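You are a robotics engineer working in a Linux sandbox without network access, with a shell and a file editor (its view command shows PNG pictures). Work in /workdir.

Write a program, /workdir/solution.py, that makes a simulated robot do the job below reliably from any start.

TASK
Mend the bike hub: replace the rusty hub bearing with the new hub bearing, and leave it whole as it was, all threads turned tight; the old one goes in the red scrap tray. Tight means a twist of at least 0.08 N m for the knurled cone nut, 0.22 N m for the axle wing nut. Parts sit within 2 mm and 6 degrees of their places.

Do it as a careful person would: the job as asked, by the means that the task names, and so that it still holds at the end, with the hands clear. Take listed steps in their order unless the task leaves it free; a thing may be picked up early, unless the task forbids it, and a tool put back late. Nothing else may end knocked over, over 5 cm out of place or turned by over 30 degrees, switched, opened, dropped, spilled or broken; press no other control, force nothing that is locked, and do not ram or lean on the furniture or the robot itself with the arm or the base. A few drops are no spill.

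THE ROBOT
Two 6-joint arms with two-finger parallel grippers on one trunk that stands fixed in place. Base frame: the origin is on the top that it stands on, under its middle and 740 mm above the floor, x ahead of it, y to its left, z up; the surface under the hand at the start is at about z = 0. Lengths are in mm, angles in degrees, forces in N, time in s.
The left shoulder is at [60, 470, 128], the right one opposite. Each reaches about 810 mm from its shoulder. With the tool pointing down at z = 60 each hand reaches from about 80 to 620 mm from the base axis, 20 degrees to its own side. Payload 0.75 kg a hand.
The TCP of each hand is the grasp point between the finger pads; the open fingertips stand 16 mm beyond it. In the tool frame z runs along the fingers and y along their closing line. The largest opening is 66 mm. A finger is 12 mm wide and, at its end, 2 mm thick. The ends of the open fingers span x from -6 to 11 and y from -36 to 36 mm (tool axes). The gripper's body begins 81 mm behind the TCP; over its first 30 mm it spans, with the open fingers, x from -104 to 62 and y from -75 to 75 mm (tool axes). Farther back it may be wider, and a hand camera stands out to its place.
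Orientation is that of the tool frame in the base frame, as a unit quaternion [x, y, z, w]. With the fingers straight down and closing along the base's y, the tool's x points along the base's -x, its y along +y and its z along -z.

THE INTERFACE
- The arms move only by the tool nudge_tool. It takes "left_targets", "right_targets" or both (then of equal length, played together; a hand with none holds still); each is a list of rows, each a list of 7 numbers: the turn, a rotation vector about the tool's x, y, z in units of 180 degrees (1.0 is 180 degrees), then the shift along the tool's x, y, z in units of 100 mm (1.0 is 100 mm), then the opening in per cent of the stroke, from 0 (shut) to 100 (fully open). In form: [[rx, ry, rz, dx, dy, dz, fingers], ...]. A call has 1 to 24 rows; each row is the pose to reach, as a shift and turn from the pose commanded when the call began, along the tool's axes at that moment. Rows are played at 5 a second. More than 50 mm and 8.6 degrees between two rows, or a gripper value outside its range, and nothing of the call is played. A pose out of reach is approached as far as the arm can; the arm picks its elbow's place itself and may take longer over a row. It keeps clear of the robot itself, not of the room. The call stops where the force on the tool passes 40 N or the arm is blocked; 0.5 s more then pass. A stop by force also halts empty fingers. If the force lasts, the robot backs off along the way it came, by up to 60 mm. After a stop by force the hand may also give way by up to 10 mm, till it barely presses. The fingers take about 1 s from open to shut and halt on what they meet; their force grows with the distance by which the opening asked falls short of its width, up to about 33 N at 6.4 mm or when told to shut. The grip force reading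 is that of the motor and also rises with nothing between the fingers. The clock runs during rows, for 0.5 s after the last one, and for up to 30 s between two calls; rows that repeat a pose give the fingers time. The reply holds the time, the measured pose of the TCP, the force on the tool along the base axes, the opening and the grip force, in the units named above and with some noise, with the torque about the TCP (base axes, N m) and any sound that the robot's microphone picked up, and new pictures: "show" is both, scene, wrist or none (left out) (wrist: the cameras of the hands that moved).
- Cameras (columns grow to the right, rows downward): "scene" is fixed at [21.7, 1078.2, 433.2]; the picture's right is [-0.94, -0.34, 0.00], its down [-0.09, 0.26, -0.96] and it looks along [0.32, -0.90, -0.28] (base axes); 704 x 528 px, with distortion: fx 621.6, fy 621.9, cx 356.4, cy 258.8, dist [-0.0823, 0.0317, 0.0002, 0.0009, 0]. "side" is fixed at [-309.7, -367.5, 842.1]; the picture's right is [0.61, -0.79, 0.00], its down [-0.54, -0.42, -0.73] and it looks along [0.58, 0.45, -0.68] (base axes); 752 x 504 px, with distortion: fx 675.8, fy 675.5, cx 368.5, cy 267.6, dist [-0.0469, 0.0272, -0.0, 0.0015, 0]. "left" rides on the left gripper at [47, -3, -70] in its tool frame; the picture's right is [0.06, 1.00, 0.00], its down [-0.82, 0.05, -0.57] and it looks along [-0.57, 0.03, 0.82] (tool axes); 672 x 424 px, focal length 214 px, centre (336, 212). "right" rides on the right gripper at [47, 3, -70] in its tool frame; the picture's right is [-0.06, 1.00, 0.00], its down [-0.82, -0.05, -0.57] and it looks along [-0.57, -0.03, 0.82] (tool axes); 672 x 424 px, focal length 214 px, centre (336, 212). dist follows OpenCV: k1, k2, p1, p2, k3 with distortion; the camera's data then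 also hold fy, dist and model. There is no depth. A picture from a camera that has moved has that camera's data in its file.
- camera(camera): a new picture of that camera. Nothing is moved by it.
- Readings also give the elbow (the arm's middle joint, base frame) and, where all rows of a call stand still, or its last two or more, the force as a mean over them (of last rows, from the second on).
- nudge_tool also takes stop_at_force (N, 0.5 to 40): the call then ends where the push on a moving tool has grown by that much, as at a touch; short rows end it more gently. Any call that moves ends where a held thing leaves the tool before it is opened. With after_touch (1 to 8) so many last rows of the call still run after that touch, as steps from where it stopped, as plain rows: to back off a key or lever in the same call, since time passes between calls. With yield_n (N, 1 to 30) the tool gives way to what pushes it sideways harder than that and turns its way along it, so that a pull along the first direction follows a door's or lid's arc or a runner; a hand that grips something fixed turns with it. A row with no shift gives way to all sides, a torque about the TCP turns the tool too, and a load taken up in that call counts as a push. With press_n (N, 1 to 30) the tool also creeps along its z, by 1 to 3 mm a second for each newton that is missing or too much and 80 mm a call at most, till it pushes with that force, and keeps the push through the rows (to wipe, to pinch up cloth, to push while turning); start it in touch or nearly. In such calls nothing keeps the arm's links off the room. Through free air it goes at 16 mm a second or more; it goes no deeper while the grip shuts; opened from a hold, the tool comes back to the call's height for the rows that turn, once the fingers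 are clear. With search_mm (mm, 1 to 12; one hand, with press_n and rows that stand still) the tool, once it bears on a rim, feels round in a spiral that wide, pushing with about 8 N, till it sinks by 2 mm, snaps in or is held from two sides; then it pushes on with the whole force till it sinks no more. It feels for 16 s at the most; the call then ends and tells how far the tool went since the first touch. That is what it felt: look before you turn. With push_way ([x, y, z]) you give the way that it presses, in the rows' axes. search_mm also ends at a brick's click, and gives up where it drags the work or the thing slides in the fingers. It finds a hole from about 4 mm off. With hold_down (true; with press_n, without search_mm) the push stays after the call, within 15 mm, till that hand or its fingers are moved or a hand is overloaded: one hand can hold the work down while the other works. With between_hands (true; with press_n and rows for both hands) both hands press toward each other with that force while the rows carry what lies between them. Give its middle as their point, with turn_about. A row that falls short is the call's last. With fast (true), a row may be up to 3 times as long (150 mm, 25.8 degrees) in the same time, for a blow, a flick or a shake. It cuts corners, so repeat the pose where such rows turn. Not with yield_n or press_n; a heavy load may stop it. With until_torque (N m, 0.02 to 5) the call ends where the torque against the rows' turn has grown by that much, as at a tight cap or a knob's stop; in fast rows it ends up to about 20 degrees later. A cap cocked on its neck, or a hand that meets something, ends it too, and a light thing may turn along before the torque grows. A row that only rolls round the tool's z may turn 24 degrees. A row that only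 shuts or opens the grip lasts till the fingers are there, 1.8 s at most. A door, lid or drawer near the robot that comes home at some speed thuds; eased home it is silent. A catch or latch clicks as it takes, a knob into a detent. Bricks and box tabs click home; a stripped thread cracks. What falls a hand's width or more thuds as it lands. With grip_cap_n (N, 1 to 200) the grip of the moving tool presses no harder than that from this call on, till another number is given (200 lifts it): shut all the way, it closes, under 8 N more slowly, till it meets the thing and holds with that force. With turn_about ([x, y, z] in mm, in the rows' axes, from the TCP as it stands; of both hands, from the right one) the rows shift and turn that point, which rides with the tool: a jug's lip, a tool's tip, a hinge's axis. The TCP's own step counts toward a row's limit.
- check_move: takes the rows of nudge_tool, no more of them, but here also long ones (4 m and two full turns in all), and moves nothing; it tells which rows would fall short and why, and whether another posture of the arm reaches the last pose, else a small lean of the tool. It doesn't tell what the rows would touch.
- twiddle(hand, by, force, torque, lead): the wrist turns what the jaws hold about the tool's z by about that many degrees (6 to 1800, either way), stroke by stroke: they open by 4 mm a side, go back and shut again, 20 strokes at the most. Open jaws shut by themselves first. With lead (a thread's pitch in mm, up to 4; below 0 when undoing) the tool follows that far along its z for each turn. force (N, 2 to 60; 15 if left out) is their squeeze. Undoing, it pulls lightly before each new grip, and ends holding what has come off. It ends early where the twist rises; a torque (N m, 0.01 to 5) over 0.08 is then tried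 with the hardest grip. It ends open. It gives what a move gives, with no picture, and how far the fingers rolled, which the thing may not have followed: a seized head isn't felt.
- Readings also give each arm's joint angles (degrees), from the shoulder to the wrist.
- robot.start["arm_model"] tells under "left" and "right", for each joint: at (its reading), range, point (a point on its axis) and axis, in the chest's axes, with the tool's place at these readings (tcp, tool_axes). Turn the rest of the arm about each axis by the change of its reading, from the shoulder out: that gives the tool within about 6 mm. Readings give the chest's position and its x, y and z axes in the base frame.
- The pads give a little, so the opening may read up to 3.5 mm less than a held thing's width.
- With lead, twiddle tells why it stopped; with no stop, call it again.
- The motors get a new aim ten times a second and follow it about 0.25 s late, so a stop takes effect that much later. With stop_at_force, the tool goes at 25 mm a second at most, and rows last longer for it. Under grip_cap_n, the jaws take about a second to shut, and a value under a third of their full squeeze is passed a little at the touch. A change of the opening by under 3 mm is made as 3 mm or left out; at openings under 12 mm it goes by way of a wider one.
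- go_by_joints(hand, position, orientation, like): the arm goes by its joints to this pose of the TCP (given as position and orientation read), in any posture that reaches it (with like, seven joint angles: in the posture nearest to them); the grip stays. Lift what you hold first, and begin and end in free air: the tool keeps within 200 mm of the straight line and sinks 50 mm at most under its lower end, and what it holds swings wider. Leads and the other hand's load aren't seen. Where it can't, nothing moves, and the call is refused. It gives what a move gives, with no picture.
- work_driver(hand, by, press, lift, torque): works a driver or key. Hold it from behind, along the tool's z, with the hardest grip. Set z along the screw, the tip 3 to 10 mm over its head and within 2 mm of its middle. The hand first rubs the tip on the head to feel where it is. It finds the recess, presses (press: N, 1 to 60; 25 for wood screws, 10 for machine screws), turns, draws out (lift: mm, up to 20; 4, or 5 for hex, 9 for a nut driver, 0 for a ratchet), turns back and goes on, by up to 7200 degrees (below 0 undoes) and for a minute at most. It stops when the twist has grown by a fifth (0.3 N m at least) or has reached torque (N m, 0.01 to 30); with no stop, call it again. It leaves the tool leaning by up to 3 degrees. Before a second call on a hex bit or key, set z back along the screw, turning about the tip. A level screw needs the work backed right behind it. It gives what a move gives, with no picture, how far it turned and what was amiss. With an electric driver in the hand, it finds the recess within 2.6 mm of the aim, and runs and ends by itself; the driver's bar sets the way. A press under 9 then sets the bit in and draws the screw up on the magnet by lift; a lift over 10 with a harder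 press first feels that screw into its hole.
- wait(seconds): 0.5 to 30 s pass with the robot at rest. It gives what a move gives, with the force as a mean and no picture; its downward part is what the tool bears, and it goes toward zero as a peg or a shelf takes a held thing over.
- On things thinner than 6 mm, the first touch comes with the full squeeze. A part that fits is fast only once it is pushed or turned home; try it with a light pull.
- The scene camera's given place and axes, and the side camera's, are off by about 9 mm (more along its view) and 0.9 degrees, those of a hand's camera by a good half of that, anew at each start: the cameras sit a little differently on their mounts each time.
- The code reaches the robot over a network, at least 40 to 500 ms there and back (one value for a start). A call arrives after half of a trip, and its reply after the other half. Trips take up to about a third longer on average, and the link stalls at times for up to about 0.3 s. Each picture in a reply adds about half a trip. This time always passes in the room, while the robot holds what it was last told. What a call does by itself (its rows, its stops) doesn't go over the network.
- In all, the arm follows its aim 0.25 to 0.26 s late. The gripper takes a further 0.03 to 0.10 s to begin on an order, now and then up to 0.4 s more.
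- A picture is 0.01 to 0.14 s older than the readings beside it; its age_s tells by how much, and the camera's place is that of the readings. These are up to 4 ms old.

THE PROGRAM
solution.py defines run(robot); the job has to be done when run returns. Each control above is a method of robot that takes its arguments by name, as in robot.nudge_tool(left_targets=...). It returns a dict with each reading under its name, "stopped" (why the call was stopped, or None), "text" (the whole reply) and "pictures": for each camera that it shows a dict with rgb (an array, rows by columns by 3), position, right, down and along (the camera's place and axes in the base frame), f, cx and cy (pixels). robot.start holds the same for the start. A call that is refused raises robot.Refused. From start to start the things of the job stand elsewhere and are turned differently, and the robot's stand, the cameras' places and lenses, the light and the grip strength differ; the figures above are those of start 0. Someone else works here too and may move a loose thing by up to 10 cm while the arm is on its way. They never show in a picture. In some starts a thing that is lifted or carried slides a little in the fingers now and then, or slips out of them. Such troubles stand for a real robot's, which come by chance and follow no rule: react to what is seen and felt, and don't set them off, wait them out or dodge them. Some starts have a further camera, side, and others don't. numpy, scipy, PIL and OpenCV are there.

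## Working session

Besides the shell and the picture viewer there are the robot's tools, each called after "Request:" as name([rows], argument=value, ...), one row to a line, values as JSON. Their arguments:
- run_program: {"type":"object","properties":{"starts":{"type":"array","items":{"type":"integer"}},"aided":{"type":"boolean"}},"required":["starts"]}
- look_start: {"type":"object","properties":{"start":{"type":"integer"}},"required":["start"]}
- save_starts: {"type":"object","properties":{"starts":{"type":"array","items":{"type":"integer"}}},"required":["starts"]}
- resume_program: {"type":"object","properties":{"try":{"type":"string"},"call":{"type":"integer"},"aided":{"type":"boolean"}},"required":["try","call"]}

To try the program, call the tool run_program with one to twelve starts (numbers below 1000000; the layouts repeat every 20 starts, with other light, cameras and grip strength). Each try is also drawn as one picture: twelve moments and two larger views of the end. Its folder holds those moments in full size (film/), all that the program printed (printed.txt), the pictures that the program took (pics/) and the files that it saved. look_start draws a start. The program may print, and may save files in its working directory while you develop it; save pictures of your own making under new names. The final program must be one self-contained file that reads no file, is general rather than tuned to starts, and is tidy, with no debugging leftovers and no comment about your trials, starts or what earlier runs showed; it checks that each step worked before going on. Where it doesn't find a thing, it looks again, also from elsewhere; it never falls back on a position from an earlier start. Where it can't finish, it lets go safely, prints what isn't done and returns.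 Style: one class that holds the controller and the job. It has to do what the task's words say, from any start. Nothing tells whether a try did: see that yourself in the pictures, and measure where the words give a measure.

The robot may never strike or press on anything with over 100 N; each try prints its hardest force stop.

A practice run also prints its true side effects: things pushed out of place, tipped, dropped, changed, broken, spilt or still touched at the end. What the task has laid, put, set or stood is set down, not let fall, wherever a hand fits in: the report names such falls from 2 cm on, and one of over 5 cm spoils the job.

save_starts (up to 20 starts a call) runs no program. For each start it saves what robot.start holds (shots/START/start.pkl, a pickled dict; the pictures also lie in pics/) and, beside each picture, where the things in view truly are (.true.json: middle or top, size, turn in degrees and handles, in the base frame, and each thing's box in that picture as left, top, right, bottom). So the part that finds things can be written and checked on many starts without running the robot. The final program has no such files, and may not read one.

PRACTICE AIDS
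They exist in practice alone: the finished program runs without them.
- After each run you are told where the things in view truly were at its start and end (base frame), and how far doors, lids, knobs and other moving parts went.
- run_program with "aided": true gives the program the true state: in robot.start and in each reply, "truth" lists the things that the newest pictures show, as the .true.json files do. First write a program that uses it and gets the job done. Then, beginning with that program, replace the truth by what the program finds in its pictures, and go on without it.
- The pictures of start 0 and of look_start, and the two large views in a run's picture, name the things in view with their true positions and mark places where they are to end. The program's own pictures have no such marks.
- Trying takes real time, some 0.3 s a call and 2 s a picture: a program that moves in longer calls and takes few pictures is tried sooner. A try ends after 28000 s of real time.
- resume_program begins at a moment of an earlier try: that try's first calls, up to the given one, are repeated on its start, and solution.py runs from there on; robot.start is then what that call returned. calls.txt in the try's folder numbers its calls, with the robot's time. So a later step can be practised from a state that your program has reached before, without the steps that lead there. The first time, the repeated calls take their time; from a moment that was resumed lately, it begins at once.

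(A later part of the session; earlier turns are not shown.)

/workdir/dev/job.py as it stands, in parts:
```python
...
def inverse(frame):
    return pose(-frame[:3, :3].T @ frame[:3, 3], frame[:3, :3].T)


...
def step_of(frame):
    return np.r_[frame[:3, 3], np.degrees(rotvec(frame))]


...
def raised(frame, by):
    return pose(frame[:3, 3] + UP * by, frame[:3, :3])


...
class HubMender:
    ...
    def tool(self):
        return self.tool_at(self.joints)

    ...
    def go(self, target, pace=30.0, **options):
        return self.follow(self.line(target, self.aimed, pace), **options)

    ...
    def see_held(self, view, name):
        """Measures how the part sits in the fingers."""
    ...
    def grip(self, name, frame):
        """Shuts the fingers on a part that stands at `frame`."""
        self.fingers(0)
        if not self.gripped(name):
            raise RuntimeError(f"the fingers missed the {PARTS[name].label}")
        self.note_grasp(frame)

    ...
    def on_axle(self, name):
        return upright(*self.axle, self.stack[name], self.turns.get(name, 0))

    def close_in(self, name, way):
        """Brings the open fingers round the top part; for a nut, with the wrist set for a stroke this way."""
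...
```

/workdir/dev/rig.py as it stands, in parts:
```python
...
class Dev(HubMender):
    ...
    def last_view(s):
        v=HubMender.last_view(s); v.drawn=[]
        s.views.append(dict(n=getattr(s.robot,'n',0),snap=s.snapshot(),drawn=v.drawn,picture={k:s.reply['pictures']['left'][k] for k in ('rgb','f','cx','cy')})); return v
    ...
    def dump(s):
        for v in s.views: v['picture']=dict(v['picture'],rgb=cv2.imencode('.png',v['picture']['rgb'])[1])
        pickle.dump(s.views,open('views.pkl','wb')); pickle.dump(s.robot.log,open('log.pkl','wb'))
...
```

```bash
cd /workdir/runs; p(){ sed -n "$2" 032_start$1/trace.txt | cut -c1-520; echo; }; echo 14; p 14 176,181p; echo 2; p 2 185,189p; p 2 204,208p; echo 19; p 19 158,164p
```

```text
14
176 nudge_tool t=336.1 w=278 {'left_targets': 1} p=[261.4, 97.7, 136.6] F=[2.0, -3.2, 4.1] M=[0.31, -0.02, -0.06] gap=58.5,0.2 q=[61.9, 14.1, 0.0, 89.0, -0.6, 76.9, 2.6] []
177 nudge_tool t=337.9 w=282 {'left_targets': 1} p=[260.6, 98.0, 135.3] F=[5.0, -7.8, 6.9] M=[0.43, 0.13, -0.02] gap=42.0,26.6 q=[62.0, 14.1, 0.0, 89.3, -0.7, 76.7, 2.8] []
178 nudge_tool t=340.9 w=287 {'left_targets': 11} p=[260.4, 99.2, 208.5] F=[-1.4, 1.1, -7.8] M=[-0.21, -0.14, 0.0] gap=42.0,27.6 q=[62.0, 12.3, 0.0, 77.7, -0.7, 90.2, 2.6] []
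179 nudge_tool t=341.9 w=288 {'left_targets': 1, 'show': 'wrist'} p=[260.5, 99.1, 208.8] F=[-0.6, 2.3, -6.3] M=[-0.26, -0.15, -0.02] gap=42.0,27.1 q=[62.0, 12.3, 0.0, 77.7, -0.7, 90.2, 2.6] []
180 nudge_tool t=344.5 w=290 {'left_targets': 14} p=[143.9, 118.2, 220.4] F=[0.1, -1.7, 1.6] M=[0.16, 0.03, 0.03] gap=0.0,20.9 q=[77.2, 0.4, 0.0, 91.0, -1.1, 88.6, -0.6] ['heard: thud', 'stopped in row 5 (left hand): the held thing left the tool; the commanded pose is now the measured one']
181 nudge_tool t=346.4 w=291 {'left_targets': 2} p=[143.9, 118.1, 220.4] F=[-0.6, 0.8, -0.8] M=[0.12, 0.08, -0.01] gap=58.1,0.0 q=[77.2, 0.4, 0.0, 91.0, -1.1, 88.5, -0.6] []

2
185 nudge_tool t=344.4 w=293 {'left_targets': 1} p=[107.6, 48.0, 138.8] F=[-0.1, -1.9, 6.6] M=[0.34, -0.17, -0.02] gap=41.9,29.2 q=[82.5, 13.9, 0.0, 88.9, 2.4, 76.5, -6.8] []
186 nudge_tool t=347.4 w=298 {'left_targets': 11} p=[107.2, 47.8, 207.5] F=[-0.2, -0.4, -7.5] M=[-0.31, -0.16, 0.0] gap=41.9,29.8 q=[82.4, 12.7, 0.0, 77.4, 2.7, 89.8, -6.9] []
187 nudge_tool t=348.3 w=299 {'left_targets': 1, 'show': 'wrist'} p=[107.2, 47.7, 207.9] F=[0.1, -0.6, -7.3] M=[-0.28, -0.14, 0.06] gap=41.9,29.6 q=[82.4, 12.7, 0.0, 77.3, 2.7, 89.8, -6.9] []
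188 nudge_tool t=351.6 w=303 {'left_targets': 24} p=[30.1, 67.0, 218.1] F=[1.7, -15.2, 4.9] M=[0.3, 0.24, 0.14] gap=41.9,29.7 q=[93.0, 8.6, 0.0, 81.1, 2.4, 90.2, -59.5] ["left hand out of reach, approached as far as the arm can: row 11 (row 11: the arm would meet the robot's body; short by 3.0 mm and 3.0 degrees)"]
189 nudge_tool t=353.2 w=304 {'left_targets': 4} p=[23.9, 70.1, 249.2] F=[-0.1, 10.6, -7.7] M=[-0.31, 0.04, 0.0] gap=41.9,30.6 q=[94.0, 8.5, 0.0, 75.2, 2.4, 96.3, -60.2] []

204 nudge_tool t=382.6 w=327 {'left_targets': 1} p=[107.9, 46.3, 139.4] F=[-2.6, 13.4, -0.3] M=[-0.29, -0.14, 0.02] gap=33.2,29.8 q=[82.6, 14.2, 0.0, 88.3, 2.2, 76.9, -5.9] []
205 nudge_tool t=386.9 w=332 {'left_targets': 18} p=[108.0, 48.3, 269.7] F=[-2.6, 13.9, -11.6] M=[-0.29, -0.18, 0.01] gap=33.2,30.1 q=[82.4, 14.2, 0.0, 63.3, 2.3, 102.5, -5.7] []
206 nudge_tool t=387.9 w=333 {'left_targets': 1, 'show': 'wrist'} p=[108.4, 48.5, 269.6] F=[-0.2, 6.7, -4.9] M=[0.17, 0.03, -0.01] gap=33.2,30.3 q=[82.4, 14.2, 0.0, 63.3, 2.4, 102.6, -5.7] []
207 nudge_tool t=390.1 w=335 {'left_targets': 10} p=[177.4, -35.7, 234.6] F=[1.6, -4.0, 1.3] M=[0.29, -0.06, -0.02] gap=33.2,30.4 q=[75.9, 45.8, 0.0, 16.5, 3.2, 118.6, 6.9] ['left hand out of reach, approached as far as the arm can: row 5 (row 5: the arm is stretched; short by 12.0 mm and 2.0 degrees)']

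19
158 nudge_tool t=290.7 w=246 {'left_targets': 3} p=[258.5, 95.1, 165.3] F=[-1.0, -1.4, -6.4] M=[-0.24, -0.06, 0.03] gap=28.6,32.2 q=[62.1, 12.2, 0.0, 86.2, -0.1, 79.9, 161.5] []
159 nudge_tool t=291.6 w=247 {'left_targets': 1, 'show': 'wrist'} p=[258.5, 95.1, 165.6] F=[1.0, -1.0, -6.4] M=[-0.21, -0.1, 0.01] gap=28.6,31.6 q=[62.1, 12.1, 0.0, 86.2, -0.1, 79.9, 161.5] []
160 nudge_tool t=293.9 w=249 {'left_targets': 7} p=[258.7, 94.9, 209.4] F=[1.1, -2.2, -6.8] M=[-0.3, -0.06, -0.01] gap=28.6,31.6 q=[62.2, 11.6, 0.0, 78.6, -0.1, 88.1, 161.5] []
161 nudge_tool t=294.8 w=250 {'left_targets': 1, 'show': 'wrist'} p=[258.7, 94.8, 209.8] F=[0.6, -1.7, -7.3] M=[-0.27, -0.05, -0.03] gap=28.6,32.1 q=[62.2, 11.6, 0.0, 78.5, -0.1, 88.2, 161.5] []
162 nudge_tool t=297.0 w=252 {'left_targets': 24} p=[246.6, 79.4, 220.8] F=[0.0, -1.9, 0.4] M=[-0.14, 0.04, -0.01] gap=0.0,24.8 q=[64.5, 13.1, 0.0, 74.3, -0.1, 90.5, 143.9] ['stopped in row 4 (left hand): the held thing left the tool; the commanded pose is now the measured one']
163 nudge_tool t=298.8 w=253 {'left_targets': 2} p=[246.5, 79.4, 220.8] F=[0.4, -1.7, 0.9] M=[-0.14, 0.04, -0.02] gap=44.2,0.1 q=[64.5, 13.1, 0.0, 74.3, -0.1, 90.5, 143.9] []
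164 nudge_tool t=300.3 w=254 {'left_targets': 4} p=[246.8, 79.0, 261.0] F=[-5.4, 11.8, -7.4] M=[-0.22, -0.23, 0.04] gap=44.2,0.1 q=[64.5, 14.3, 0.0, 64.9, -0.1, 98.9, 143.9] []
```

```bash
cd /workdir; ls runs/032_start14 runs/032_start14/film | head -50; sed -n '/^\[18[0-9]\]/p;/^\[19[0-6]\]/p' runs/032_start14/notes.txt | cut -c1-200 | head -60; cat show.py
```

```text
runs/032_start14:
calls.txt
film
film.png
log.pkl
mark_115.pkl
mark_12.pkl
mark_171.pkl
mark_188.pkl
mark_204.pkl
mark_224.pkl
mark_240.pkl
mark_256.pkl
mark_274.pkl
mark_294.pkl
mark_99.pkl
notes.txt
pics
printed.txt
solution.py
trace.txt
views.pkl

runs/032_start14/film:
00_0s.png
01_30s.png
02_54s.png
03_91s.png
04_118s.png
05_148s.png
06_189s.png
07_236s.png
08_297s.png
09_417s.png
10_520s.png
11_636s.png
[180] TROUBLE sprocket the arm was stopped on its way
[184] calibrate [-0.15  0.11 -0.29 -0.1  -0.11 -0.03] 0.89
[184] match sprocket [260.38 100.26 116.07] -28.84 [ 0.13  0.33 -0.93 -0.03  0.    1.13] 0.35 0.62
[186] calibrate [-0.04 -0.22 -0.66 -0.05 -0.09 -0.01] 0.95
[186] match sprocket [261.21  99.62 117.43] -13.86 [-0.06  0.35  0.43  0.01 -0.   -1.38] 0.31 0.67
[188] match sprocket [171.22  99.7    0.28] -0.06 [ 0.07  0.17  0.28 -0.04 -0.05 -0.06] 0.66 1.00
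[188] spot [167.16 100.53   0.  ] 2.00 0.66
[188] match sprocket [-10.4   17.13  -0.04] 6.00 [-0.57 -0.37 -0.04  0.01 -0.03  3.5 ] 0.40 0.83
[188] spot [-9.84 22.53  0.  ] 1.50 0.40
[188] match sprocket [24.33 30.28 -0.06] 119.80 [-1.3  -1.76 -0.06  0.02 -0.01 -0.2 ] 0.33 0.62
[188] spot [17.16 25.53  0.  ] 1.50 0.33
[188] match sprocket [364.86 257.     0.04] 112.03 [ 1.09 -1.22  0.04  0.01 -0.01 -0.47] 0.13 0.83
[188] spot [359.16 259.53   0.  ] 1.50 0.13
[188] MARK remove sprocket 188 t 360.20 wall 301 cpu 7
[188] grip sprocket 44.94 15.00 10.08
[190] match sprocket [170.42 102.78   3.44] 22.90 [-1.4  -1.28  3.15  0.16 -0.18  0.46] 0.44 0.75
[192] match sprocket [170.41 100.63   0.37] 0.05 [-0.22 -0.18  0.37 -0.01 -0.03  0.05] 0.67 1.00
[192] spot [168.63 101.81   0.  ] 2.00 0.67
[192] match sprocket [19.75 33.87  0.02] 122.51 [-0.02 -0.13  0.02  0.02 -0.01  0.01] 0.36 0.62
[192] spot [15.63 29.81  0.  ] 1.58 0.36
[192] match sprocket [ 9.66 16.11  0.03] -8.07 [-1.01  0.12  0.03  0.03  0.02  1.93] 0.42 0.96
[192] spot [15.63 11.81  0.  ] 1.50 0.42
[192] match sprocket [29.21 19.3   0.02] 9.45 [ 0.48 -0.61  0.02 -0.02  0.01 -0.55] 0.39 1.00
[192] spot [33.63 14.81  0.  ] 1.50 0.39
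[192] grip sprocket 45.05 15.00 10.25
[194] match sprocket [170.43 102.86   3.76] 22.86 [-1.4  -1.34  3.39  0.14 -0.18  0.31] 0.40 0.75
[196] match sprocket [170.44  99.89   0.38] -0.01 [-0.26 -0.13  0.38 -0.01 -0.03 -0.01] 0.66 1.00
[196] spot [167.7   99.02   0.  ] 2.00 0.66
[196] match sprocket [28.5  28.87 -0.06] -8.81 [-0.31  0.82 -0.06  0.05 -0.02 -1.31] 0.42 0.62
[196] spot [23.7  24.02  0.  ] 1.67 0.42
[196] match sprocket [-2.16 25.2   0.02] -151.86 [ 0.26  0.79  0.02 -0.04  0.02  0.64] 0.46 0.88
[196] spot [ 2.7  30.02  0.  ] 1.50 0.46
[196] match sprocket [-84.45  41.76  -0.  ] -37.41 [ 1.44 -0.49 -0.   -0.   -0.    0.09] 0.09 0.83
[196] spot [-90.3   48.02   0.  ] 1.42 0.09
[196] TROUBLE sprocket the sprocket could not be approached
import sys; sys.path.insert(0,'/workdir/dev')
from rig import *; from tools import sheet
V=views_of(sys.argv[1]); print([v['n'] for v in V])
sel=sys.argv[2] if len(sys.argv)>2 else 'all'
if '-' in sel: a,b=map(int,sel.split('-')); V=[v for v in V if a<=v['n']<=b]
elif sel!='all': V=[v for v in V if v['n'] in [int(a) for a in sel.split(',')]]
sc=float(sys.argv[3]) if len(sys.argv)>3 else 2
box=(0,0,672,424) if len(sys.argv)>4 and sys.argv[4]=='full' else tuple(int(a) for a in sys.argv[4].split(',')) if len(sys.argv)>4 else (216,20,456,280)
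sheet([overlay(v['picture']['rgb'],[] if len(sys.argv)>5 else v['drawn'],sc,box) for v in V],'tmp/a.png',max(1,min(len(V),int(1950/((box[2]-box[0])*sc)))),labels=[v['n'] for v in V])
```

```bash
cd /workdir; python3 show.py 032_start14 184,188,190 1.4 full nodots; cp tmp/a.png tmp/b.png; python3 show.py 032_start19 161-170 1.4 full nodots
```

```text
[0, 2, 4, 6, 8, 10, 12, 14, 18, 89, 91, 94, 99, 101, 104, 108, 110, 115, 117, 120, 162, 164, 166, 171, 173, 175, 179, 184, 186, 188, 190, 192, 194, 196, 200, 202, 204, 207, 210, 213, 216, 220, 222, 224, 226, 228, 230, 232, 236, 238, 240, 242, 244, 246, 248, 252, 254, 256, 259, 262, 264, 266, 270, 272, 274, 277, 280, 283, 286, 290, 292, 294, 296, 298, 300, 302]
[0, 3, 5, 7, 9, 11, 13, 15, 18, 92, 94, 97, 102, 104, 106, 111, 113, 118, 121, 124, 159, 161, 166, 168, 170, 172, 175, 177, 179, 181, 183, 185, 187]
```

View /workdir/tmp/b.png

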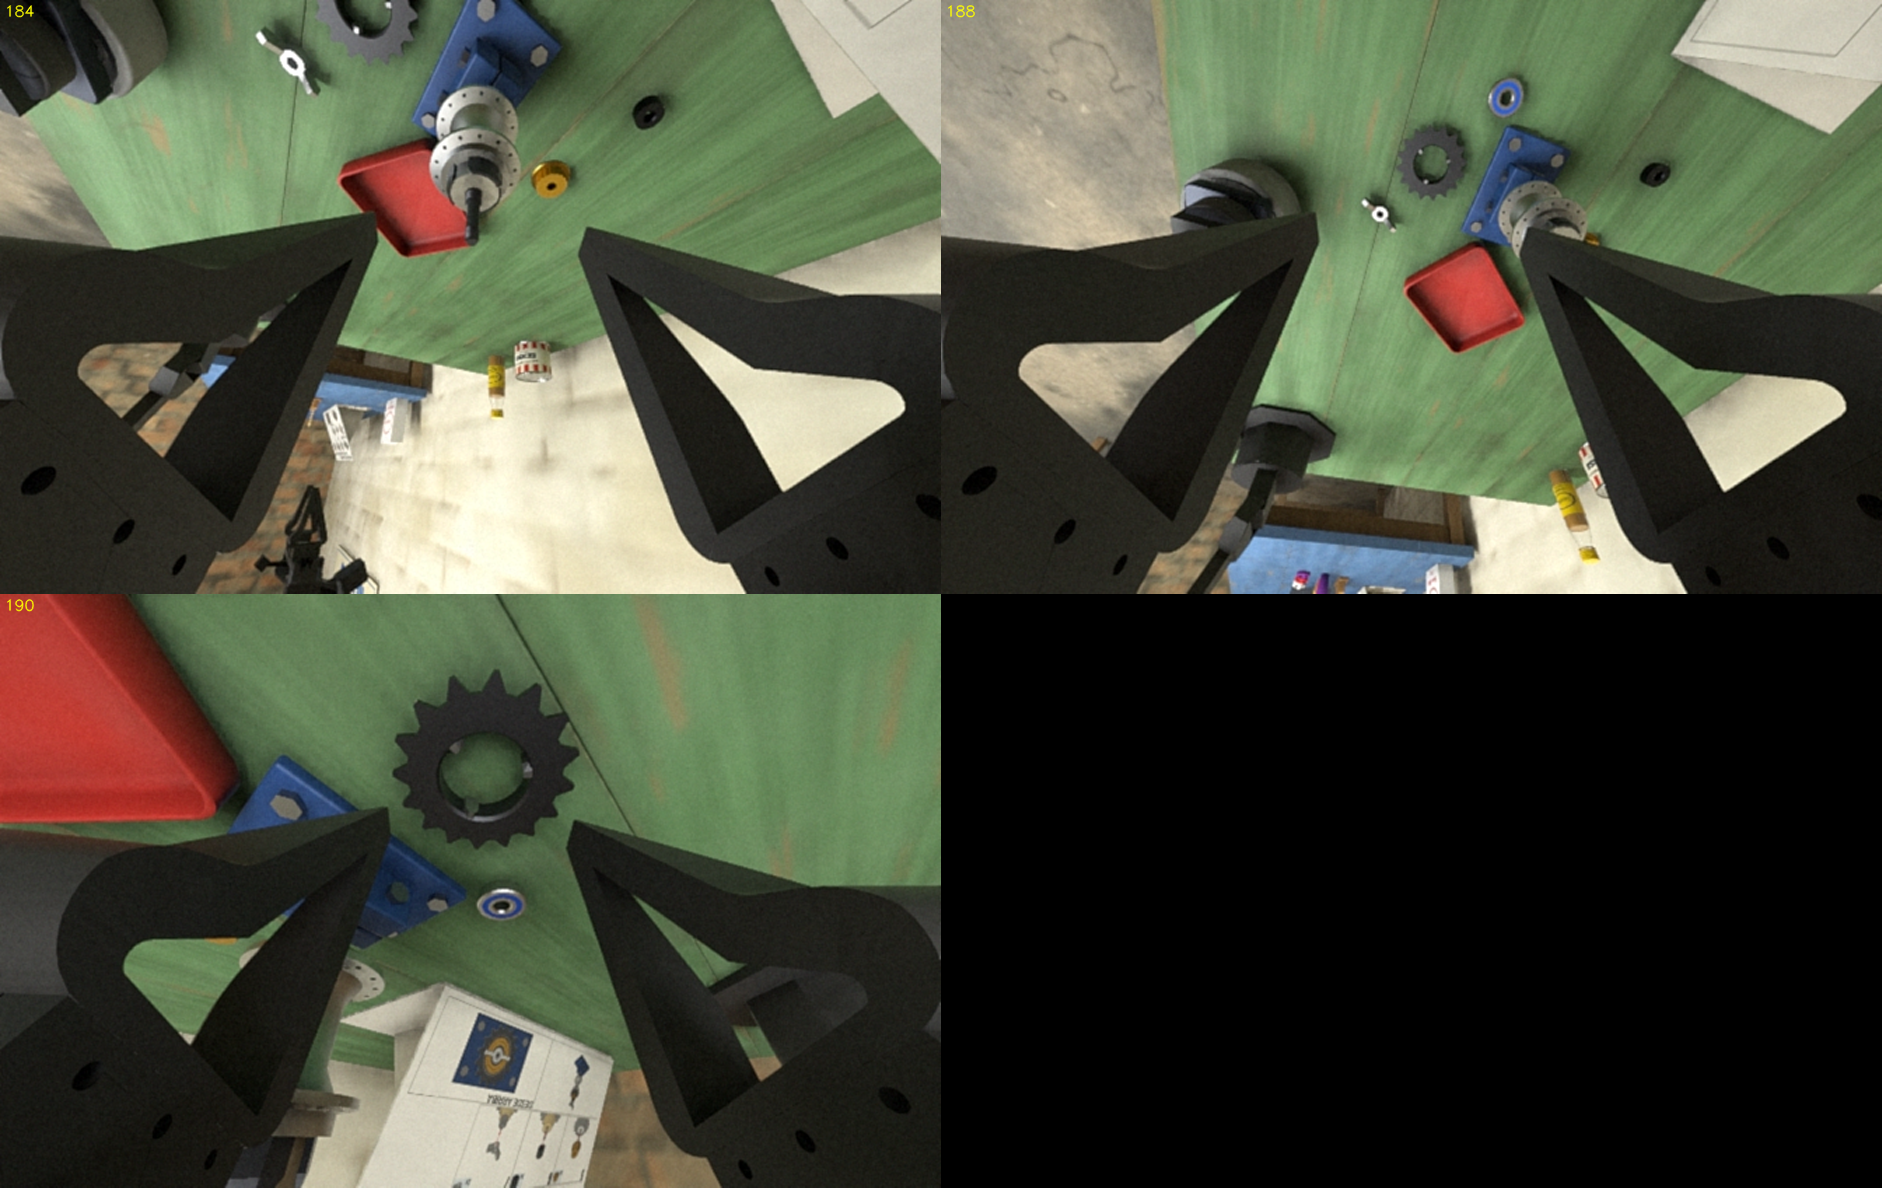

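View /workdir/tmp/a.png

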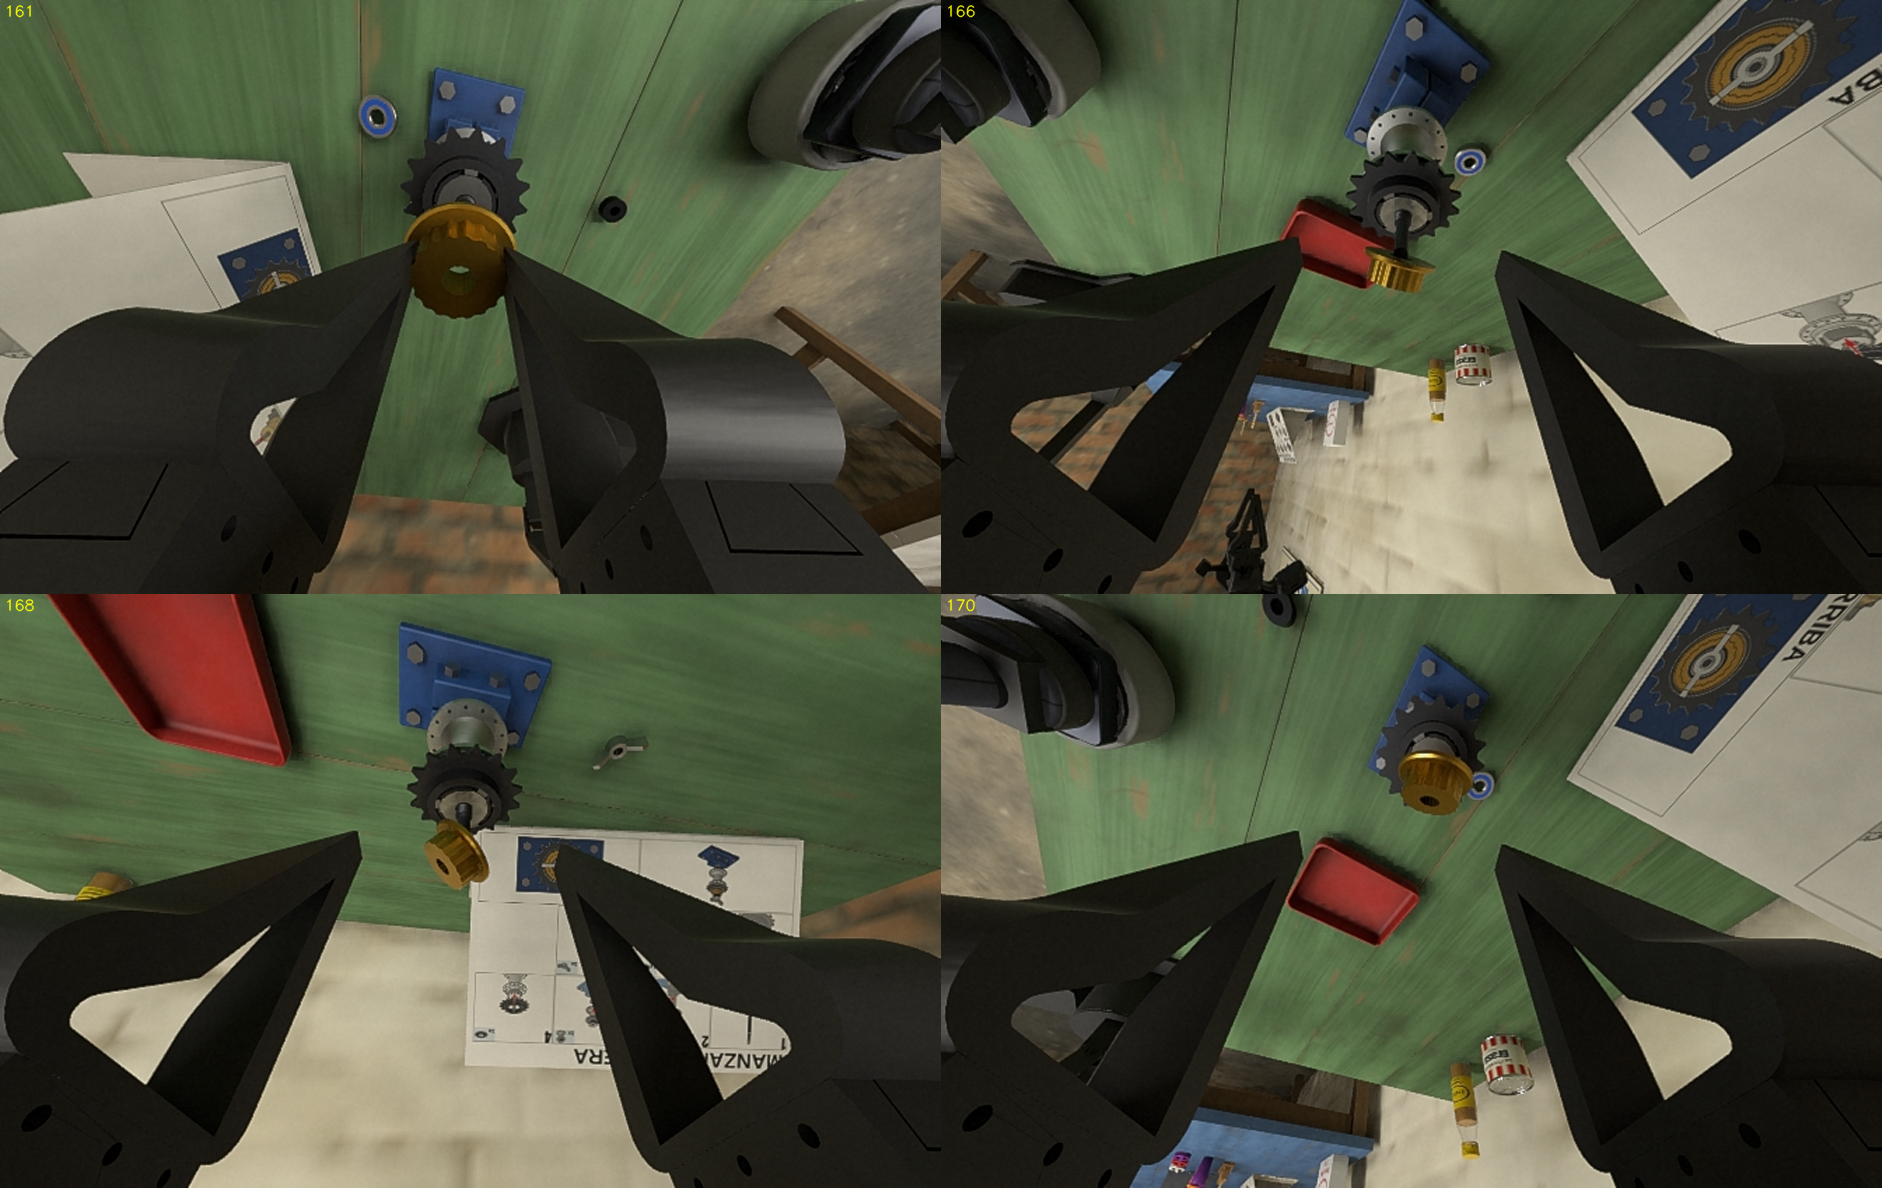

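```bash
cd /workdir/runs; p(){ sed -n "$2" 032_start$1/trace.txt | sed 's/nudge_tool //; s/w=[0-9]* //; s/left_targets//' | cut -c1-400; echo; }; echo 6; p 6 217,246p; grep -v "^ \|Trace\|calibrate\|spot" 032_start6/notes.txt | sed -n '/remove old 216/,$p' | cut -c1-170 | head -30
```

```text
6
217 t=376.2 {'': 20} p=[210.0, 54.3, 90.7] F=[2.0, -1.4, 5.0] M=[0.23, 0.19, -0.3] gap=46.2,0.1 q=[58.2, 8.7, 0.0, 114.8, 45.4, 40.0, -77.0] []
218 t=377.0 {'': 1, 'show': 'wrist'} p=[209.9, 54.4, 90.5] F=[2.0, -1.5, 5.7] M=[0.18, 0.16, -0.24] gap=46.2,0.1 q=[58.2, 8.7, 0.0, 114.8, 45.4, 40.0, -77.0] []
219 t=378.6 {'': 4} p=[209.7, 54.2, 65.4] F=[1.8, -1.7, 5.2] M=[0.17, 0.17, -0.27] gap=46.2,0.1 q=[58.2, 11.4, 0.0, 117.0, 50.7, 36.4, -84.1] []
220 t=379.4 {'': 1, 'show': 'wrist'} p=[209.7, 54.3, 65.2] F=[2.3, -1.4, 4.7] M=[0.17, 0.19, -0.3] gap=46.2,0.1 q=[58.2, 11.4, 0.0, 117.0, 50.7, 36.4, -84.1] []
221 t=380.4 {'': 1} p=[210.2, 54.5, 63.1] F=[1.5, -0.6, 5.4] M=[0.16, 0.16, -0.31] gap=46.2,0.1 q=[58.2, 11.7, 0.0, 117.1, 50.9, 36.1, -84.9] []
222 t=381.6 {'': 1} p=[209.9, 54.3, 62.9] F=[-2.1, 2.1, 5.9] M=[-0.01, -0.39, 0.22] gap=28.6,33.7 q=[58.2, 11.7, 0.0, 117.2, 51.4, 36.0, -85.1] []
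223 t=384.2 {'': 24} p=[211.3, 57.1, 96.2] F=[-1.0, 0.5, 0.1] M=[0.2, -0.61, 0.29] gap=9.5,33.2 q=[58.0, 7.7, 0.0, 114.7, 44.0, 40.7, -76.0] ['stopped in row 10 (left hand): the held thing left the tool; the commanded pose is now the measured one']
224 t=385.9 {'': 2} p=[211.1, 57.0, 96.3] F=[1.6, -1.0, 1.9] M=[0.08, 0.0, -0.19] gap=45.6,0.1 q=[58.0, 7.8, 0.0, 114.7, 44.2, 40.7, -76.0] []
225 t=387.3 {'': 4} p=[211.3, 59.4, 132.4] F=[-0.6, -0.8, -8.3] M=[-0.25, -0.16, 0.26] gap=45.6,0.1 q=[57.8, 4.2, 0.0, 111.4, 39.0, 46.2, -68.6] []
226 t=390.2 {'': 10} p=[195.9, 102.8, 215.3] F=[4.9, -8.4, 2.4] M=[-0.2, 0.03, -0.02] gap=65.6,0.0 q=[70.0, -9.6, 0.0, 106.9, -0.8, 57.5, 2.6] []
227 t=391.0 {'': 1, 'show': 'wrist'} p=[195.4, 102.7, 215.2] F=[2.9, -8.1, -0.3] M=[-0.32, -0.04, 0.0] gap=65.6,0.0 q=[70.2, -9.6, 0.0, 106.9, -1.1, 57.5, 2.9] []
228 t=396.4 {'': 22} p=[213.2, 49.8, 95.8] F=[-0.9, -2.8, 5.0] M=[0.32, 0.07, 0.24] gap=45.6,0.0 q=[84.9, 30.6, 0.0, 80.0, -35.3, 88.5, 123.2] []
229 t=397.2 {'': 1, 'show': 'wrist'} p=[213.2, 49.9, 95.6] F=[-0.3, -2.8, 3.9] M=[0.3, 0.06, 0.24] gap=45.6,0.0 q=[84.9, 30.6, 0.0, 80.1, -35.3, 88.5, 123.2] []
230 t=399.0 {'': 4} p=[212.9, 50.8, 69.9] F=[-0.3, -4.3, 5.3] M=[0.33, 0.02, 0.18] gap=45.6,0.0 q=[84.9, 32.1, 0.0, 82.6, -35.3, 84.7, 125.8] []
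231 t=399.8 {'': 1, 'show': 'wrist'} p=[213.2, 50.8, 69.1] F=[-0.8, -3.3, 4.5] M=[0.31, 0.07, 0.24] gap=45.6,0.1 q=[84.9, 32.2, 0.0, 82.6, -35.4, 84.7, 125.9] []
232 t=400.8 {'': 1} p=[213.5, 52.9, 64.4] F=[-0.1, -7.3, 3.0] M=[0.28, 0.06, 0.21] gap=45.6,0.1 q=[84.9, 32.2, 0.0, 83.7, -35.7, 83.8, 126.4] []
233 t=401.6 {'': 1} p=[213.9, 51.0, 67.8] F=[-0.9, 13.3, -1.3] M=[-0.28, 0.15, -0.18] gap=45.6,0.0 q=[84.9, 32.3, 0.0, 82.9, -35.8, 84.4, 125.8] []
234 t=402.9 {'': 1} p=[214.0, 51.5, 68.3] F=[-1.9, 0.7, 1.7] M=[0.17, 0.15, 0.13] gap=28.1,33.5 q=[84.9, 32.3, 0.0, 82.9, -35.8, 84.5, 125.5] []
235 t=406.1 {'': 24} p=[215.3, 52.3, 109.7] F=[-1.4, 4.2, 0.3] M=[-0.11, 0.19, -0.04] gap=9.5,32.6 q=[84.5, 29.5, 0.0, 79.0, -35.0, 90.4, 121.1] ['stopped in row 12 (left hand): the held thing left the tool; the commanded pose is now the measured one']
236 t=407.6 {'': 2} p=[215.6, 52.2, 109.9] F=[0.2, 3.1, 0.1] M=[-0.14, 0.14, -0.07] gap=45.6,0.0 q=[84.5, 29.5, 0.0, 79.0, -35.1, 90.4, 121.1] []
237 t=409.0 {'': 4} p=[216.3, 52.7, 144.8] F=[0.8, 0.4, -7.0] M=[-0.33, 0.14, -0.13] gap=45.6,0.1 q=[84.5, 27.8, 0.0, 75.1, -35.4, 95.4, 117.7] []
238 t=413.7 {'': 20} p=[194.2, 105.3, 215.8] F=[3.4, -11.4, 5.1] M=[0.35, 0.01, 0.0] gap=65.6,0.0 q=[70.1, -9.9, 0.0, 107.0, -0.8, 58.1, 2.1] []
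239 t=414.5 {'': 1, 'show': 'wrist'} p=[194.2, 105.4, 215.7] F=[3.0, -11.1, 3.8] M=[0.35, 0.06, 0.02] gap=65.6,0.0 q=[70.1, -10.0, 0.0, 107.0, -0.8, 58.1, 2.0] []
240 t=420.5 {'': 24} p=[216.0, 50.8, 95.2] F=[2.0, -4.7, 5.0] M=[0.26, 0.29, -0.11] gap=45.6,0.1 q=[61.9, 45.1, 0.0, 53.5, 19.3, 114.6, -144.0] []
241 t=421.4 {'': 1} p=[215.8, 50.9, 94.3] F=[2.1, -4.5, 3.6] M=[0.26, 0.27, -0.08] gap=45.6,0.1 q=[61.9, 45.2, 0.0, 53.7, 19.2, 114.4, -144.0] []
242 t=422.2 {'': 1, 'show': 'wrist'} p=[215.8, 51.0, 94.1] F=[2.1, -4.5, 3.8] M=[0.27, 0.24, -0.08] gap=45.6,0.0 q=[61.9, 45.2, 0.0, 53.7, 19.2, 114.4, -144.0] []
243 t=423.8 {'': 4} p=[214.6, 52.8, 68.3] F=[1.6, -3.1, 4.7] M=[0.26, 0.25, -0.1] gap=45.6,0.2 q=[61.9, 46.3, 0.0, 56.8, 18.7, 110.8, -145.1] []
244 t=424.6 {'': 1, 'show': 'wrist'} p=[214.6, 52.8, 68.1] F=[1.5, -1.9, 4.3] M=[0.27, 0.27, -0.11] gap=45.6,0.1 q=[61.9, 46.3, 0.0, 56.9, 18.7, 110.8, -145.1] []
245 t=425.6 {'': 1} p=[214.4, 53.0, 65.2] F=[2.6, -6.1, 5.0] M=[0.28, 0.32, -0.06] gap=45.6,0.0 q=[61.9, 46.3, 0.0, 57.4, 18.7, 110.2, -145.7] []
246 t=426.8 {'': 1} p=[213.6, 52.7, 64.7] F=[4.9, -8.1, 5.6] M=[0.39, -0.01, -0.14] gap=27.8,33.0 q=[62.1, 46.3, 0.0, 57.4, 18.6, 110.0, -145.7] []

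[216] MARK remove old 216 t 371.10 wall 319 cpu 7
[216] grip old -105.00 38.00 22.05
[218] match old [219.94  52.78  55.9 ] 0.00 [-0.16  0.47  0.9   0.   -0.03 -0.  ] 0.95 0.88
[223] TROUBLE old the rusty bearing did not come off the axle
[227] match old [220.16  51.56  54.86] 0.00 [ 0.76  1.05 -0.14 -0.01 -0.   -0.  ] 1.00 0.92
[227] MARK remove old 227 t 391.00 wall 334 cpu 8
[227] grip old 30.00 38.00 49.33
[229] match old [219.46  50.91  54.81] 0.00 [ 0.06  0.4  -0.19 -0.08  0.02 -0.  ] 0.89 0.83
[235] TROUBLE old the rusty bearing did not come off the axle
[239] match old [221.04  52.03  54.86] 0.00 [ 0.76  1.15 -0.14 -0.02 -0.01 -0.  ] 1.00 0.92
[239] MARK remove old 239 t 414.50 wall 351 cpu 8
[239] grip old 150.00 38.00 23.29
[242] match old [220.94  52.14  54.9 ] -0.00 [-0.34  0.25 -0.1  -0.08 -0.09 -0.  ] 0.85 0.88
[246] TROUBLE old a pose is out of reach
[246] TROUBLE old a pose is out of reach
[246] TROUBLE old a pose is out of reach
[246] TROUBLE old a pose is out of reach
[246] TROUBLE old a pose is out of reach
[246] TROUBLE old a pose is out of reach
RuntimeError: a pose is out of reach
```

```bash
cd /workdir/runs; p(){ sed -n "$2" 032_start$1/trace.txt | sed 's/nudge_tool //; s/w=[0-9]* //; s/left_targets//' | cut -c1-330; echo; }; echo 3; p 3 191,194p; p 3 204,222p;  grep -n "stopped" 032_start3/trace.txt | sed 's/nudge_tool //; s/w=[0-9]* //; s/left_targets//; s/q=\[[^]]*\]//' | cut -c1-260
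```

```text
3
191 t=339.8 {'': 1} p=[147.4, 93.4, 68.1] F=[-0.3, 2.2, 5.1] M=[0.2, -0.09, 0.26] gap=46.2,0.1 q=[89.0, 0.6, 0.0, 132.1, -57.9, 28.4, 90.2] []
192 t=341.0 {'': 1} p=[146.1, 93.0, 67.7] F=[0.1, 4.7, 4.0] M=[-0.19, 0.23, -0.14] gap=28.7,33.2 q=[89.2, 0.6, 0.0, 132.1, -58.0, 28.4, 90.3] []
193 t=343.4 {'': 24} p=[145.8, 94.7, 103.1] F=[0.3, -3.6, 1.9] M=[0.49, 0.29, 0.19] gap=9.4,33.2 q=[89.2, -4.6, 0.0, 129.9, -48.3, 32.6, 78.9] ['stopped in row 9 (left hand): the held thing left the tool; the commanded pose is now the measured one']
194 t=344.8 {'': 2} p=[146.0, 94.6, 103.3] F=[-0.5, -3.4, 1.2] M=[0.14, 0.04, 0.2] gap=45.5,0.0 q=[89.2, -4.6, 0.0, 129.9, -48.6, 32.5, 79.2] []

204 t=360.7 {'': 1} p=[150.7, 88.5, 67.4] F=[0.1, -4.0, 3.0] M=[0.29, 0.05, 0.16] gap=45.5,0.1 q=[92.2, 23.7, 0.0, 96.6, -32.3, 80.8, 132.3] []
205 t=361.5 {'': 1} p=[152.2, 89.8, 66.4] F=[0.0, -4.3, 3.7] M=[0.28, 0.05, 0.21] gap=45.5,0.0 q=[92.3, 23.7, 0.0, 97.1, -33.0, 80.6, 132.7] []
206 t=362.7 {'': 1} p=[151.9, 89.9, 66.2] F=[0.0, -1.7, 2.5] M=[0.08, -0.02, 0.08] gap=28.0,32.9 q=[92.3, 23.7, 0.0, 97.1, -32.9, 80.5, 132.6] []
207 t=364.8 {'': 24} p=[152.1, 90.3, 72.0] F=[-1.8, -6.0, 3.0] M=[0.16, 0.03, 0.09] gap=28.0,33.0 q=[91.9, 23.7, 0.0, 95.8, -31.8, 82.4, 130.2] ['stopped in row 7 (left hand): the force on the tool passed its limit at 40 N (the readings are from after the stop); the commanded pose is now the measured one']
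208 t=367.5 {'': 24} p=[152.6, 90.2, 86.7] F=[-2.4, -4.1, 4.3] M=[0.21, 0.07, 0.09] gap=28.0,33.2 q=[91.5, 23.6, 0.0, 92.9, -30.8, 86.6, 127.0] ['stopped in row 10 (left hand): the force on the tool passed its limit at 40 N (the readings are from after the stop); the commanded pose is now the measured one']
209 t=370.3 {'': 24} p=[153.5, 90.1, 106.6] F=[-0.3, -3.8, 4.9] M=[0.19, 0.08, 0.11] gap=28.0,33.1 q=[91.0, 23.6, 0.0, 89.2, -30.1, 91.9, 123.2] ['stopped in row 11 (left hand): the force on the tool passed its limit at 40 N (the readings are from after the stop); the commanded pose is now the measured one']
210 t=373.7 {'': 20} p=[156.1, 90.6, 154.5] F=[-1.1, -1.5, 1.2] M=[-0.12, -0.09, -0.07] gap=9.1,32.9 q=[90.7, 20.6, 0.0, 84.3, -30.7, 98.8, 119.3] ['stopped in row 13 (left hand): the held thing left the tool; the commanded pose is now the measured one']
211 t=375.1 {'': 2} p=[156.1, 90.7, 154.5] F=[0.4, -2.7, -0.2] M=[0.03, -0.05, 0.04] gap=46.2,0.1 q=[90.7, 20.6, 0.0, 84.3, -30.7, 98.8, 119.4] []
212 t=376.5 {'': 4} p=[156.5, 90.6, 193.0] F=[0.7, -0.9, -6.7] M=[-0.27, 0.18, -0.13] gap=46.2,0.0 q=[90.7, 19.5, 0.0, 78.7, -31.5, 105.0, 115.6] []
213 t=381.0 {'': 19} p=[143.3, 149.9, 222.0] F=[1.1, -8.3, 4.2] M=[0.32, -0.01, 0.0] gap=66.1,0.1 q=[75.6, -22.7, 0.0, 118.2, -0.4, 56.7, -0.8] []
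214 t=381.8 {'': 1, 'show': 'wrist'} p=[143.3, 150.0, 221.9] F=[1.2, -8.0, 4.0] M=[0.35, -0.03, -0.03] gap=66.1,0.0 q=[75.6, -22.7, 0.0, 118.3, -0.4, 56.7, -0.8] []
215 t=387.6 {'': 24} p=[154.1, 91.6, 137.5] F=[0.1, -2.3, 4.3] M=[0.23, -0.12, 0.04] gap=45.8,0.2 q=[86.4, 26.5, 0.0, 77.2, -21.4, 105.7, 144.5] []
216 t=388.4 {'': 1} p=[154.0, 91.9, 136.3] F=[-0.2, -1.5, 4.6] M=[0.32, -0.12, 0.07] gap=45.8,0.0 q=[86.4, 26.5, 0.0, 77.5, -21.4, 105.5, 144.6] []
217 t=389.2 {'': 1, 'show': 'wrist'} p=[154.0, 92.0, 136.1] F=[0.3, -1.4, 3.6] M=[0.31, -0.11, 0.08] gap=45.8,0.0 q=[86.4, 26.6, 0.0, 77.5, -21.4, 105.5, 144.6] []
218 t=390.8 {'': 4} p=[155.4, 91.6, 113.6] F=[-0.2, -2.1, 5.0] M=[0.28, -0.11, 0.06] gap=45.8,0.0 q=[86.0, 27.7, 0.0, 79.8, -20.6, 101.8, 146.0] []
219 t=391.6 {'': 1, 'show': 'wrist'} p=[155.5, 91.7, 113.4] F=[0.0, -2.3, 4.2] M=[0.3, -0.1, 0.04] gap=45.8,0.2 q=[86.0, 27.7, 0.0, 79.8, -20.6, 101.8, 146.0] []
220 t=392.6 {'': 1} p=[153.4, 90.7, 112.5] F=[0.3, -3.7, 4.8] M=[0.29, 0.1, 0.12] gap=45.8,0.0 q=[86.5, 27.8, 0.0, 79.9, -21.0, 101.6, 146.5] []
221 t=393.8 {'': 1} p=[153.6, 90.7, 112.4] F=[-0.3, 1.5, 3.8] M=[-0.12, 0.18, -0.02] gap=28.3,32.9 q=[86.5, 27.8, 0.0, 79.9, -21.0, 101.6, 146.5] []
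222 t=398.3 {'': 19} p=[155.4, 91.0, 199.8] F=[-0.7, -0.2, -6.9] M=[-0.3, 0.15, -0.09] gap=28.0,33.5 q=[86.3, 25.0, 0.0, 67.8, -23.1, 116.1, 140.3] []

193:193 t=343.4 {'': 24} p=[145.8, 94.7, 103.1] F=[0.3, -3.6, 1.9] M=[0.49, 0.29, 0.19] gap=9.4,33.2  ['stopped in row 9 (left hand): the held thing left the tool; the commanded pose is now the measured one']
207:207 t=364.8 {'': 24} p=[152.1, 90.3, 72.0] F=[-1.8, -6.0, 3.0] M=[0.16, 0.03, 0.09] gap=28.0,33.0  ['stopped in row 7 (left hand): the force on the tool passed its limit at 40 N (the readings are from after the stop); the commanded pose is now the measured
208:208 t=367.5 {'': 24} p=[152.6, 90.2, 86.7] F=[-2.4, -4.1, 4.3] M=[0.21, 0.07, 0.09] gap=28.0,33.2  ['stopped in row 10 (left hand): the force on the tool passed its limit at 40 N (the readings are from after the stop); the commanded pose is now the measure
209:209 t=370.3 {'': 24} p=[153.5, 90.1, 106.6] F=[-0.3, -3.8, 4.9] M=[0.19, 0.08, 0.11] gap=28.0,33.1  ['stopped in row 11 (left hand): the force on the tool passed its limit at 40 N (the readings are from after the stop); the commanded pose is now the measur
210:210 t=373.7 {'': 20} p=[156.1, 90.6, 154.5] F=[-1.1, -1.5, 1.2] M=[-0.12, -0.09, -0.07] gap=9.1,32.9  ['stopped in row 13 (left hand): the held thing left the tool; the commanded pose is now the measured one']
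256:256 t=454.7 {'': 4} p=[63.6, 37.6, 73.7] F=[0.1, -1.0, 1.0] M=[0.07, 0.0, 0.03] gap=44.1,0.1  ['stopped in row 3 (left hand): the force on the tool passed its limit at 49 N (the readings are from after the stop); the commanded pose is now the measured one'
257:257 t=455.9 {'': 2} p=[63.8, 36.3, 74.3] F=[0.3, 6.3, -1.0] M=[-0.22, -0.12, -0.11] gap=44.1,0.0  ['stopped in row 2 (left hand): the force on the tool passed its limit at 57 N (the readings are from after the stop); the commanded pose is now the measured 
258:258 t=457.1 {'': 2} p=[64.1, 34.8, 74.9] F=[-0.2, 1.1, -1.6] M=[-0.18, -0.06, -0.05] gap=44.1,0.0  ['stopped in row 2 (left hand): the force on the tool passed its limit at 48 N (the readings are from after the stop); the commanded pose is now the measured
260:260 t=459.1 {'': 2} p=[64.2, 33.9, 75.1] F=[0.1, 2.3, -1.9] M=[-0.16, -0.04, -0.01] gap=44.1,0.0  ['stopped in row 2 (left hand): the force on the tool passed its limit at 49 N (the readings are from after the stop); the commanded pose is now the measured 
261:261 t=460.3 {'': 2} p=[63.9, 34.2, 75.1] F=[0.6, 1.3, 0.0] M=[-0.11, -0.09, 0.07] gap=44.1,0.1  ['stopped in row 2 (left hand): the force on the tool passed its limit at 61 N (the readings are from after the stop); the commanded pose is now the measured on
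262:262 t=461.4 {'': 2} p=[64.1, 33.6, 75.3] F=[-0.4, 2.7, 0.2] M=[0.06, 0.05, 0.0] gap=44.1,0.1  ['stopped in row 2 (left hand): the force on the tool passed its limit at 50 N (the readings are from after the stop); the commanded pose is now the measured one'
263:263 t=462.6 {'': 2} p=[64.0, 33.9, 75.2] F=[1.9, 1.4, -0.8] M=[-0.08, 0.03, 0.01] gap=44.1,0.0  ['stopped in row 2 (left hand): the force on the tool passed its limit at 58 N (the readings are from after the stop); the commanded pose is now the measured on
264:264 t=463.8 {'': 2} p=[63.8, 35.1, 74.7] F=[-0.1, 1.6, 0.8] M=[-0.05, -0.13, 0.1] gap=44.1,0.1  ['stopped in row 2 (left hand): the force on the tool passed its limit at 62 N (the readings are from after the stop); the commanded pose is now the measured on
265:265 t=465.0 {'': 2} p=[63.8, 35.3, 74.6] F=[-1.1, 3.8, 2.3] M=[-0.08, -0.29, 0.13] gap=44.1,0.0  ['stopped in row 2 (left hand): the force on the tool passed its limit at 61 N (the readings are from after the stop); the commanded pose is now the measured o
416:416 t=720.7 {'': 24, 'until_torque': 0.1} p=[156.5, 92.4, 154.3] F=[-0.3, -0.5, 0.6] M=[0.26, -0.11, -0.11] gap=28.3,33.2  ['stopped in row 3 (left hand): the torque grew by the amount asked; the commanded pose is now the measured one']
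469:469 t=802.3 {'': 1, 'show': 'wrist'} p=[156.8, 94.0, 197.3] F=[0.6, -3.9, 2.6] M=[0.25, -0.07, 0.02] gap=0.0,26.2  ['stopped in row 1 (left hand): the held thing left the tool; the commanded pose is now the measured one']
534:534 t=914.7 {'': 24, 'until_torque': 0.1} p=[156.8, 91.6, 178.7] F=[0.3, -2.6, 0.1] M=[0.03, -0.06, -0.16] gap=15.4,32.8  ['stopped in row 10 (left hand): the torque grew by the amount asked; the commanded pose is now the measured one']
```

```bash
cd /workdir; cat rs.sh; ./rs.sh 032_start6 216; cat > solution.py <<'EOF'
import sys; sys.path.insert(0,'/workdir/dev')
from rig import *
def run(robot):
    c=Dev(robot)
    try:
        c.failures=1
        c.close_in('old',1); c.grip('old',c.on_axle('old'))
        start=c.tool; c.aimed=c.joints.copy()
        for by in range(3,45,3):
            ok=c.go(raised(start,by),4,free=False,show='wrist')
            v=c.last_view(); c.see_held(v,'old'); c.first_grasp=c.grasp
            print(by,ok,(c.tool[:3,3]-start[:3,3]),step_of(inverse(start)@c.tool)[3:],c.reply['left_wrist_force'],c.reply['left_moment'],c.gap,c.reply['left_gripper_force'],c.grasp[:3,3],c.held_height,c.reply['t'])
            if not ok or c.gap<20: break
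    except Exception as e: traceback.print_exc(); print('FAILED',c.robot.n,e)
    finally: c.dump()
EOF
```

```text
#!/bin/bash
# usage: rs.sh 028_start0 216
echo /workdir/runs/$1/mark_$2.pkl > /workdir/resume.txt; ls -la $(cat /workdir/resume.txt)
-rw-r--r-- 1 agent agent 100895 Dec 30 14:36 /workdir/runs/032_start6/mark_216.pkl
```

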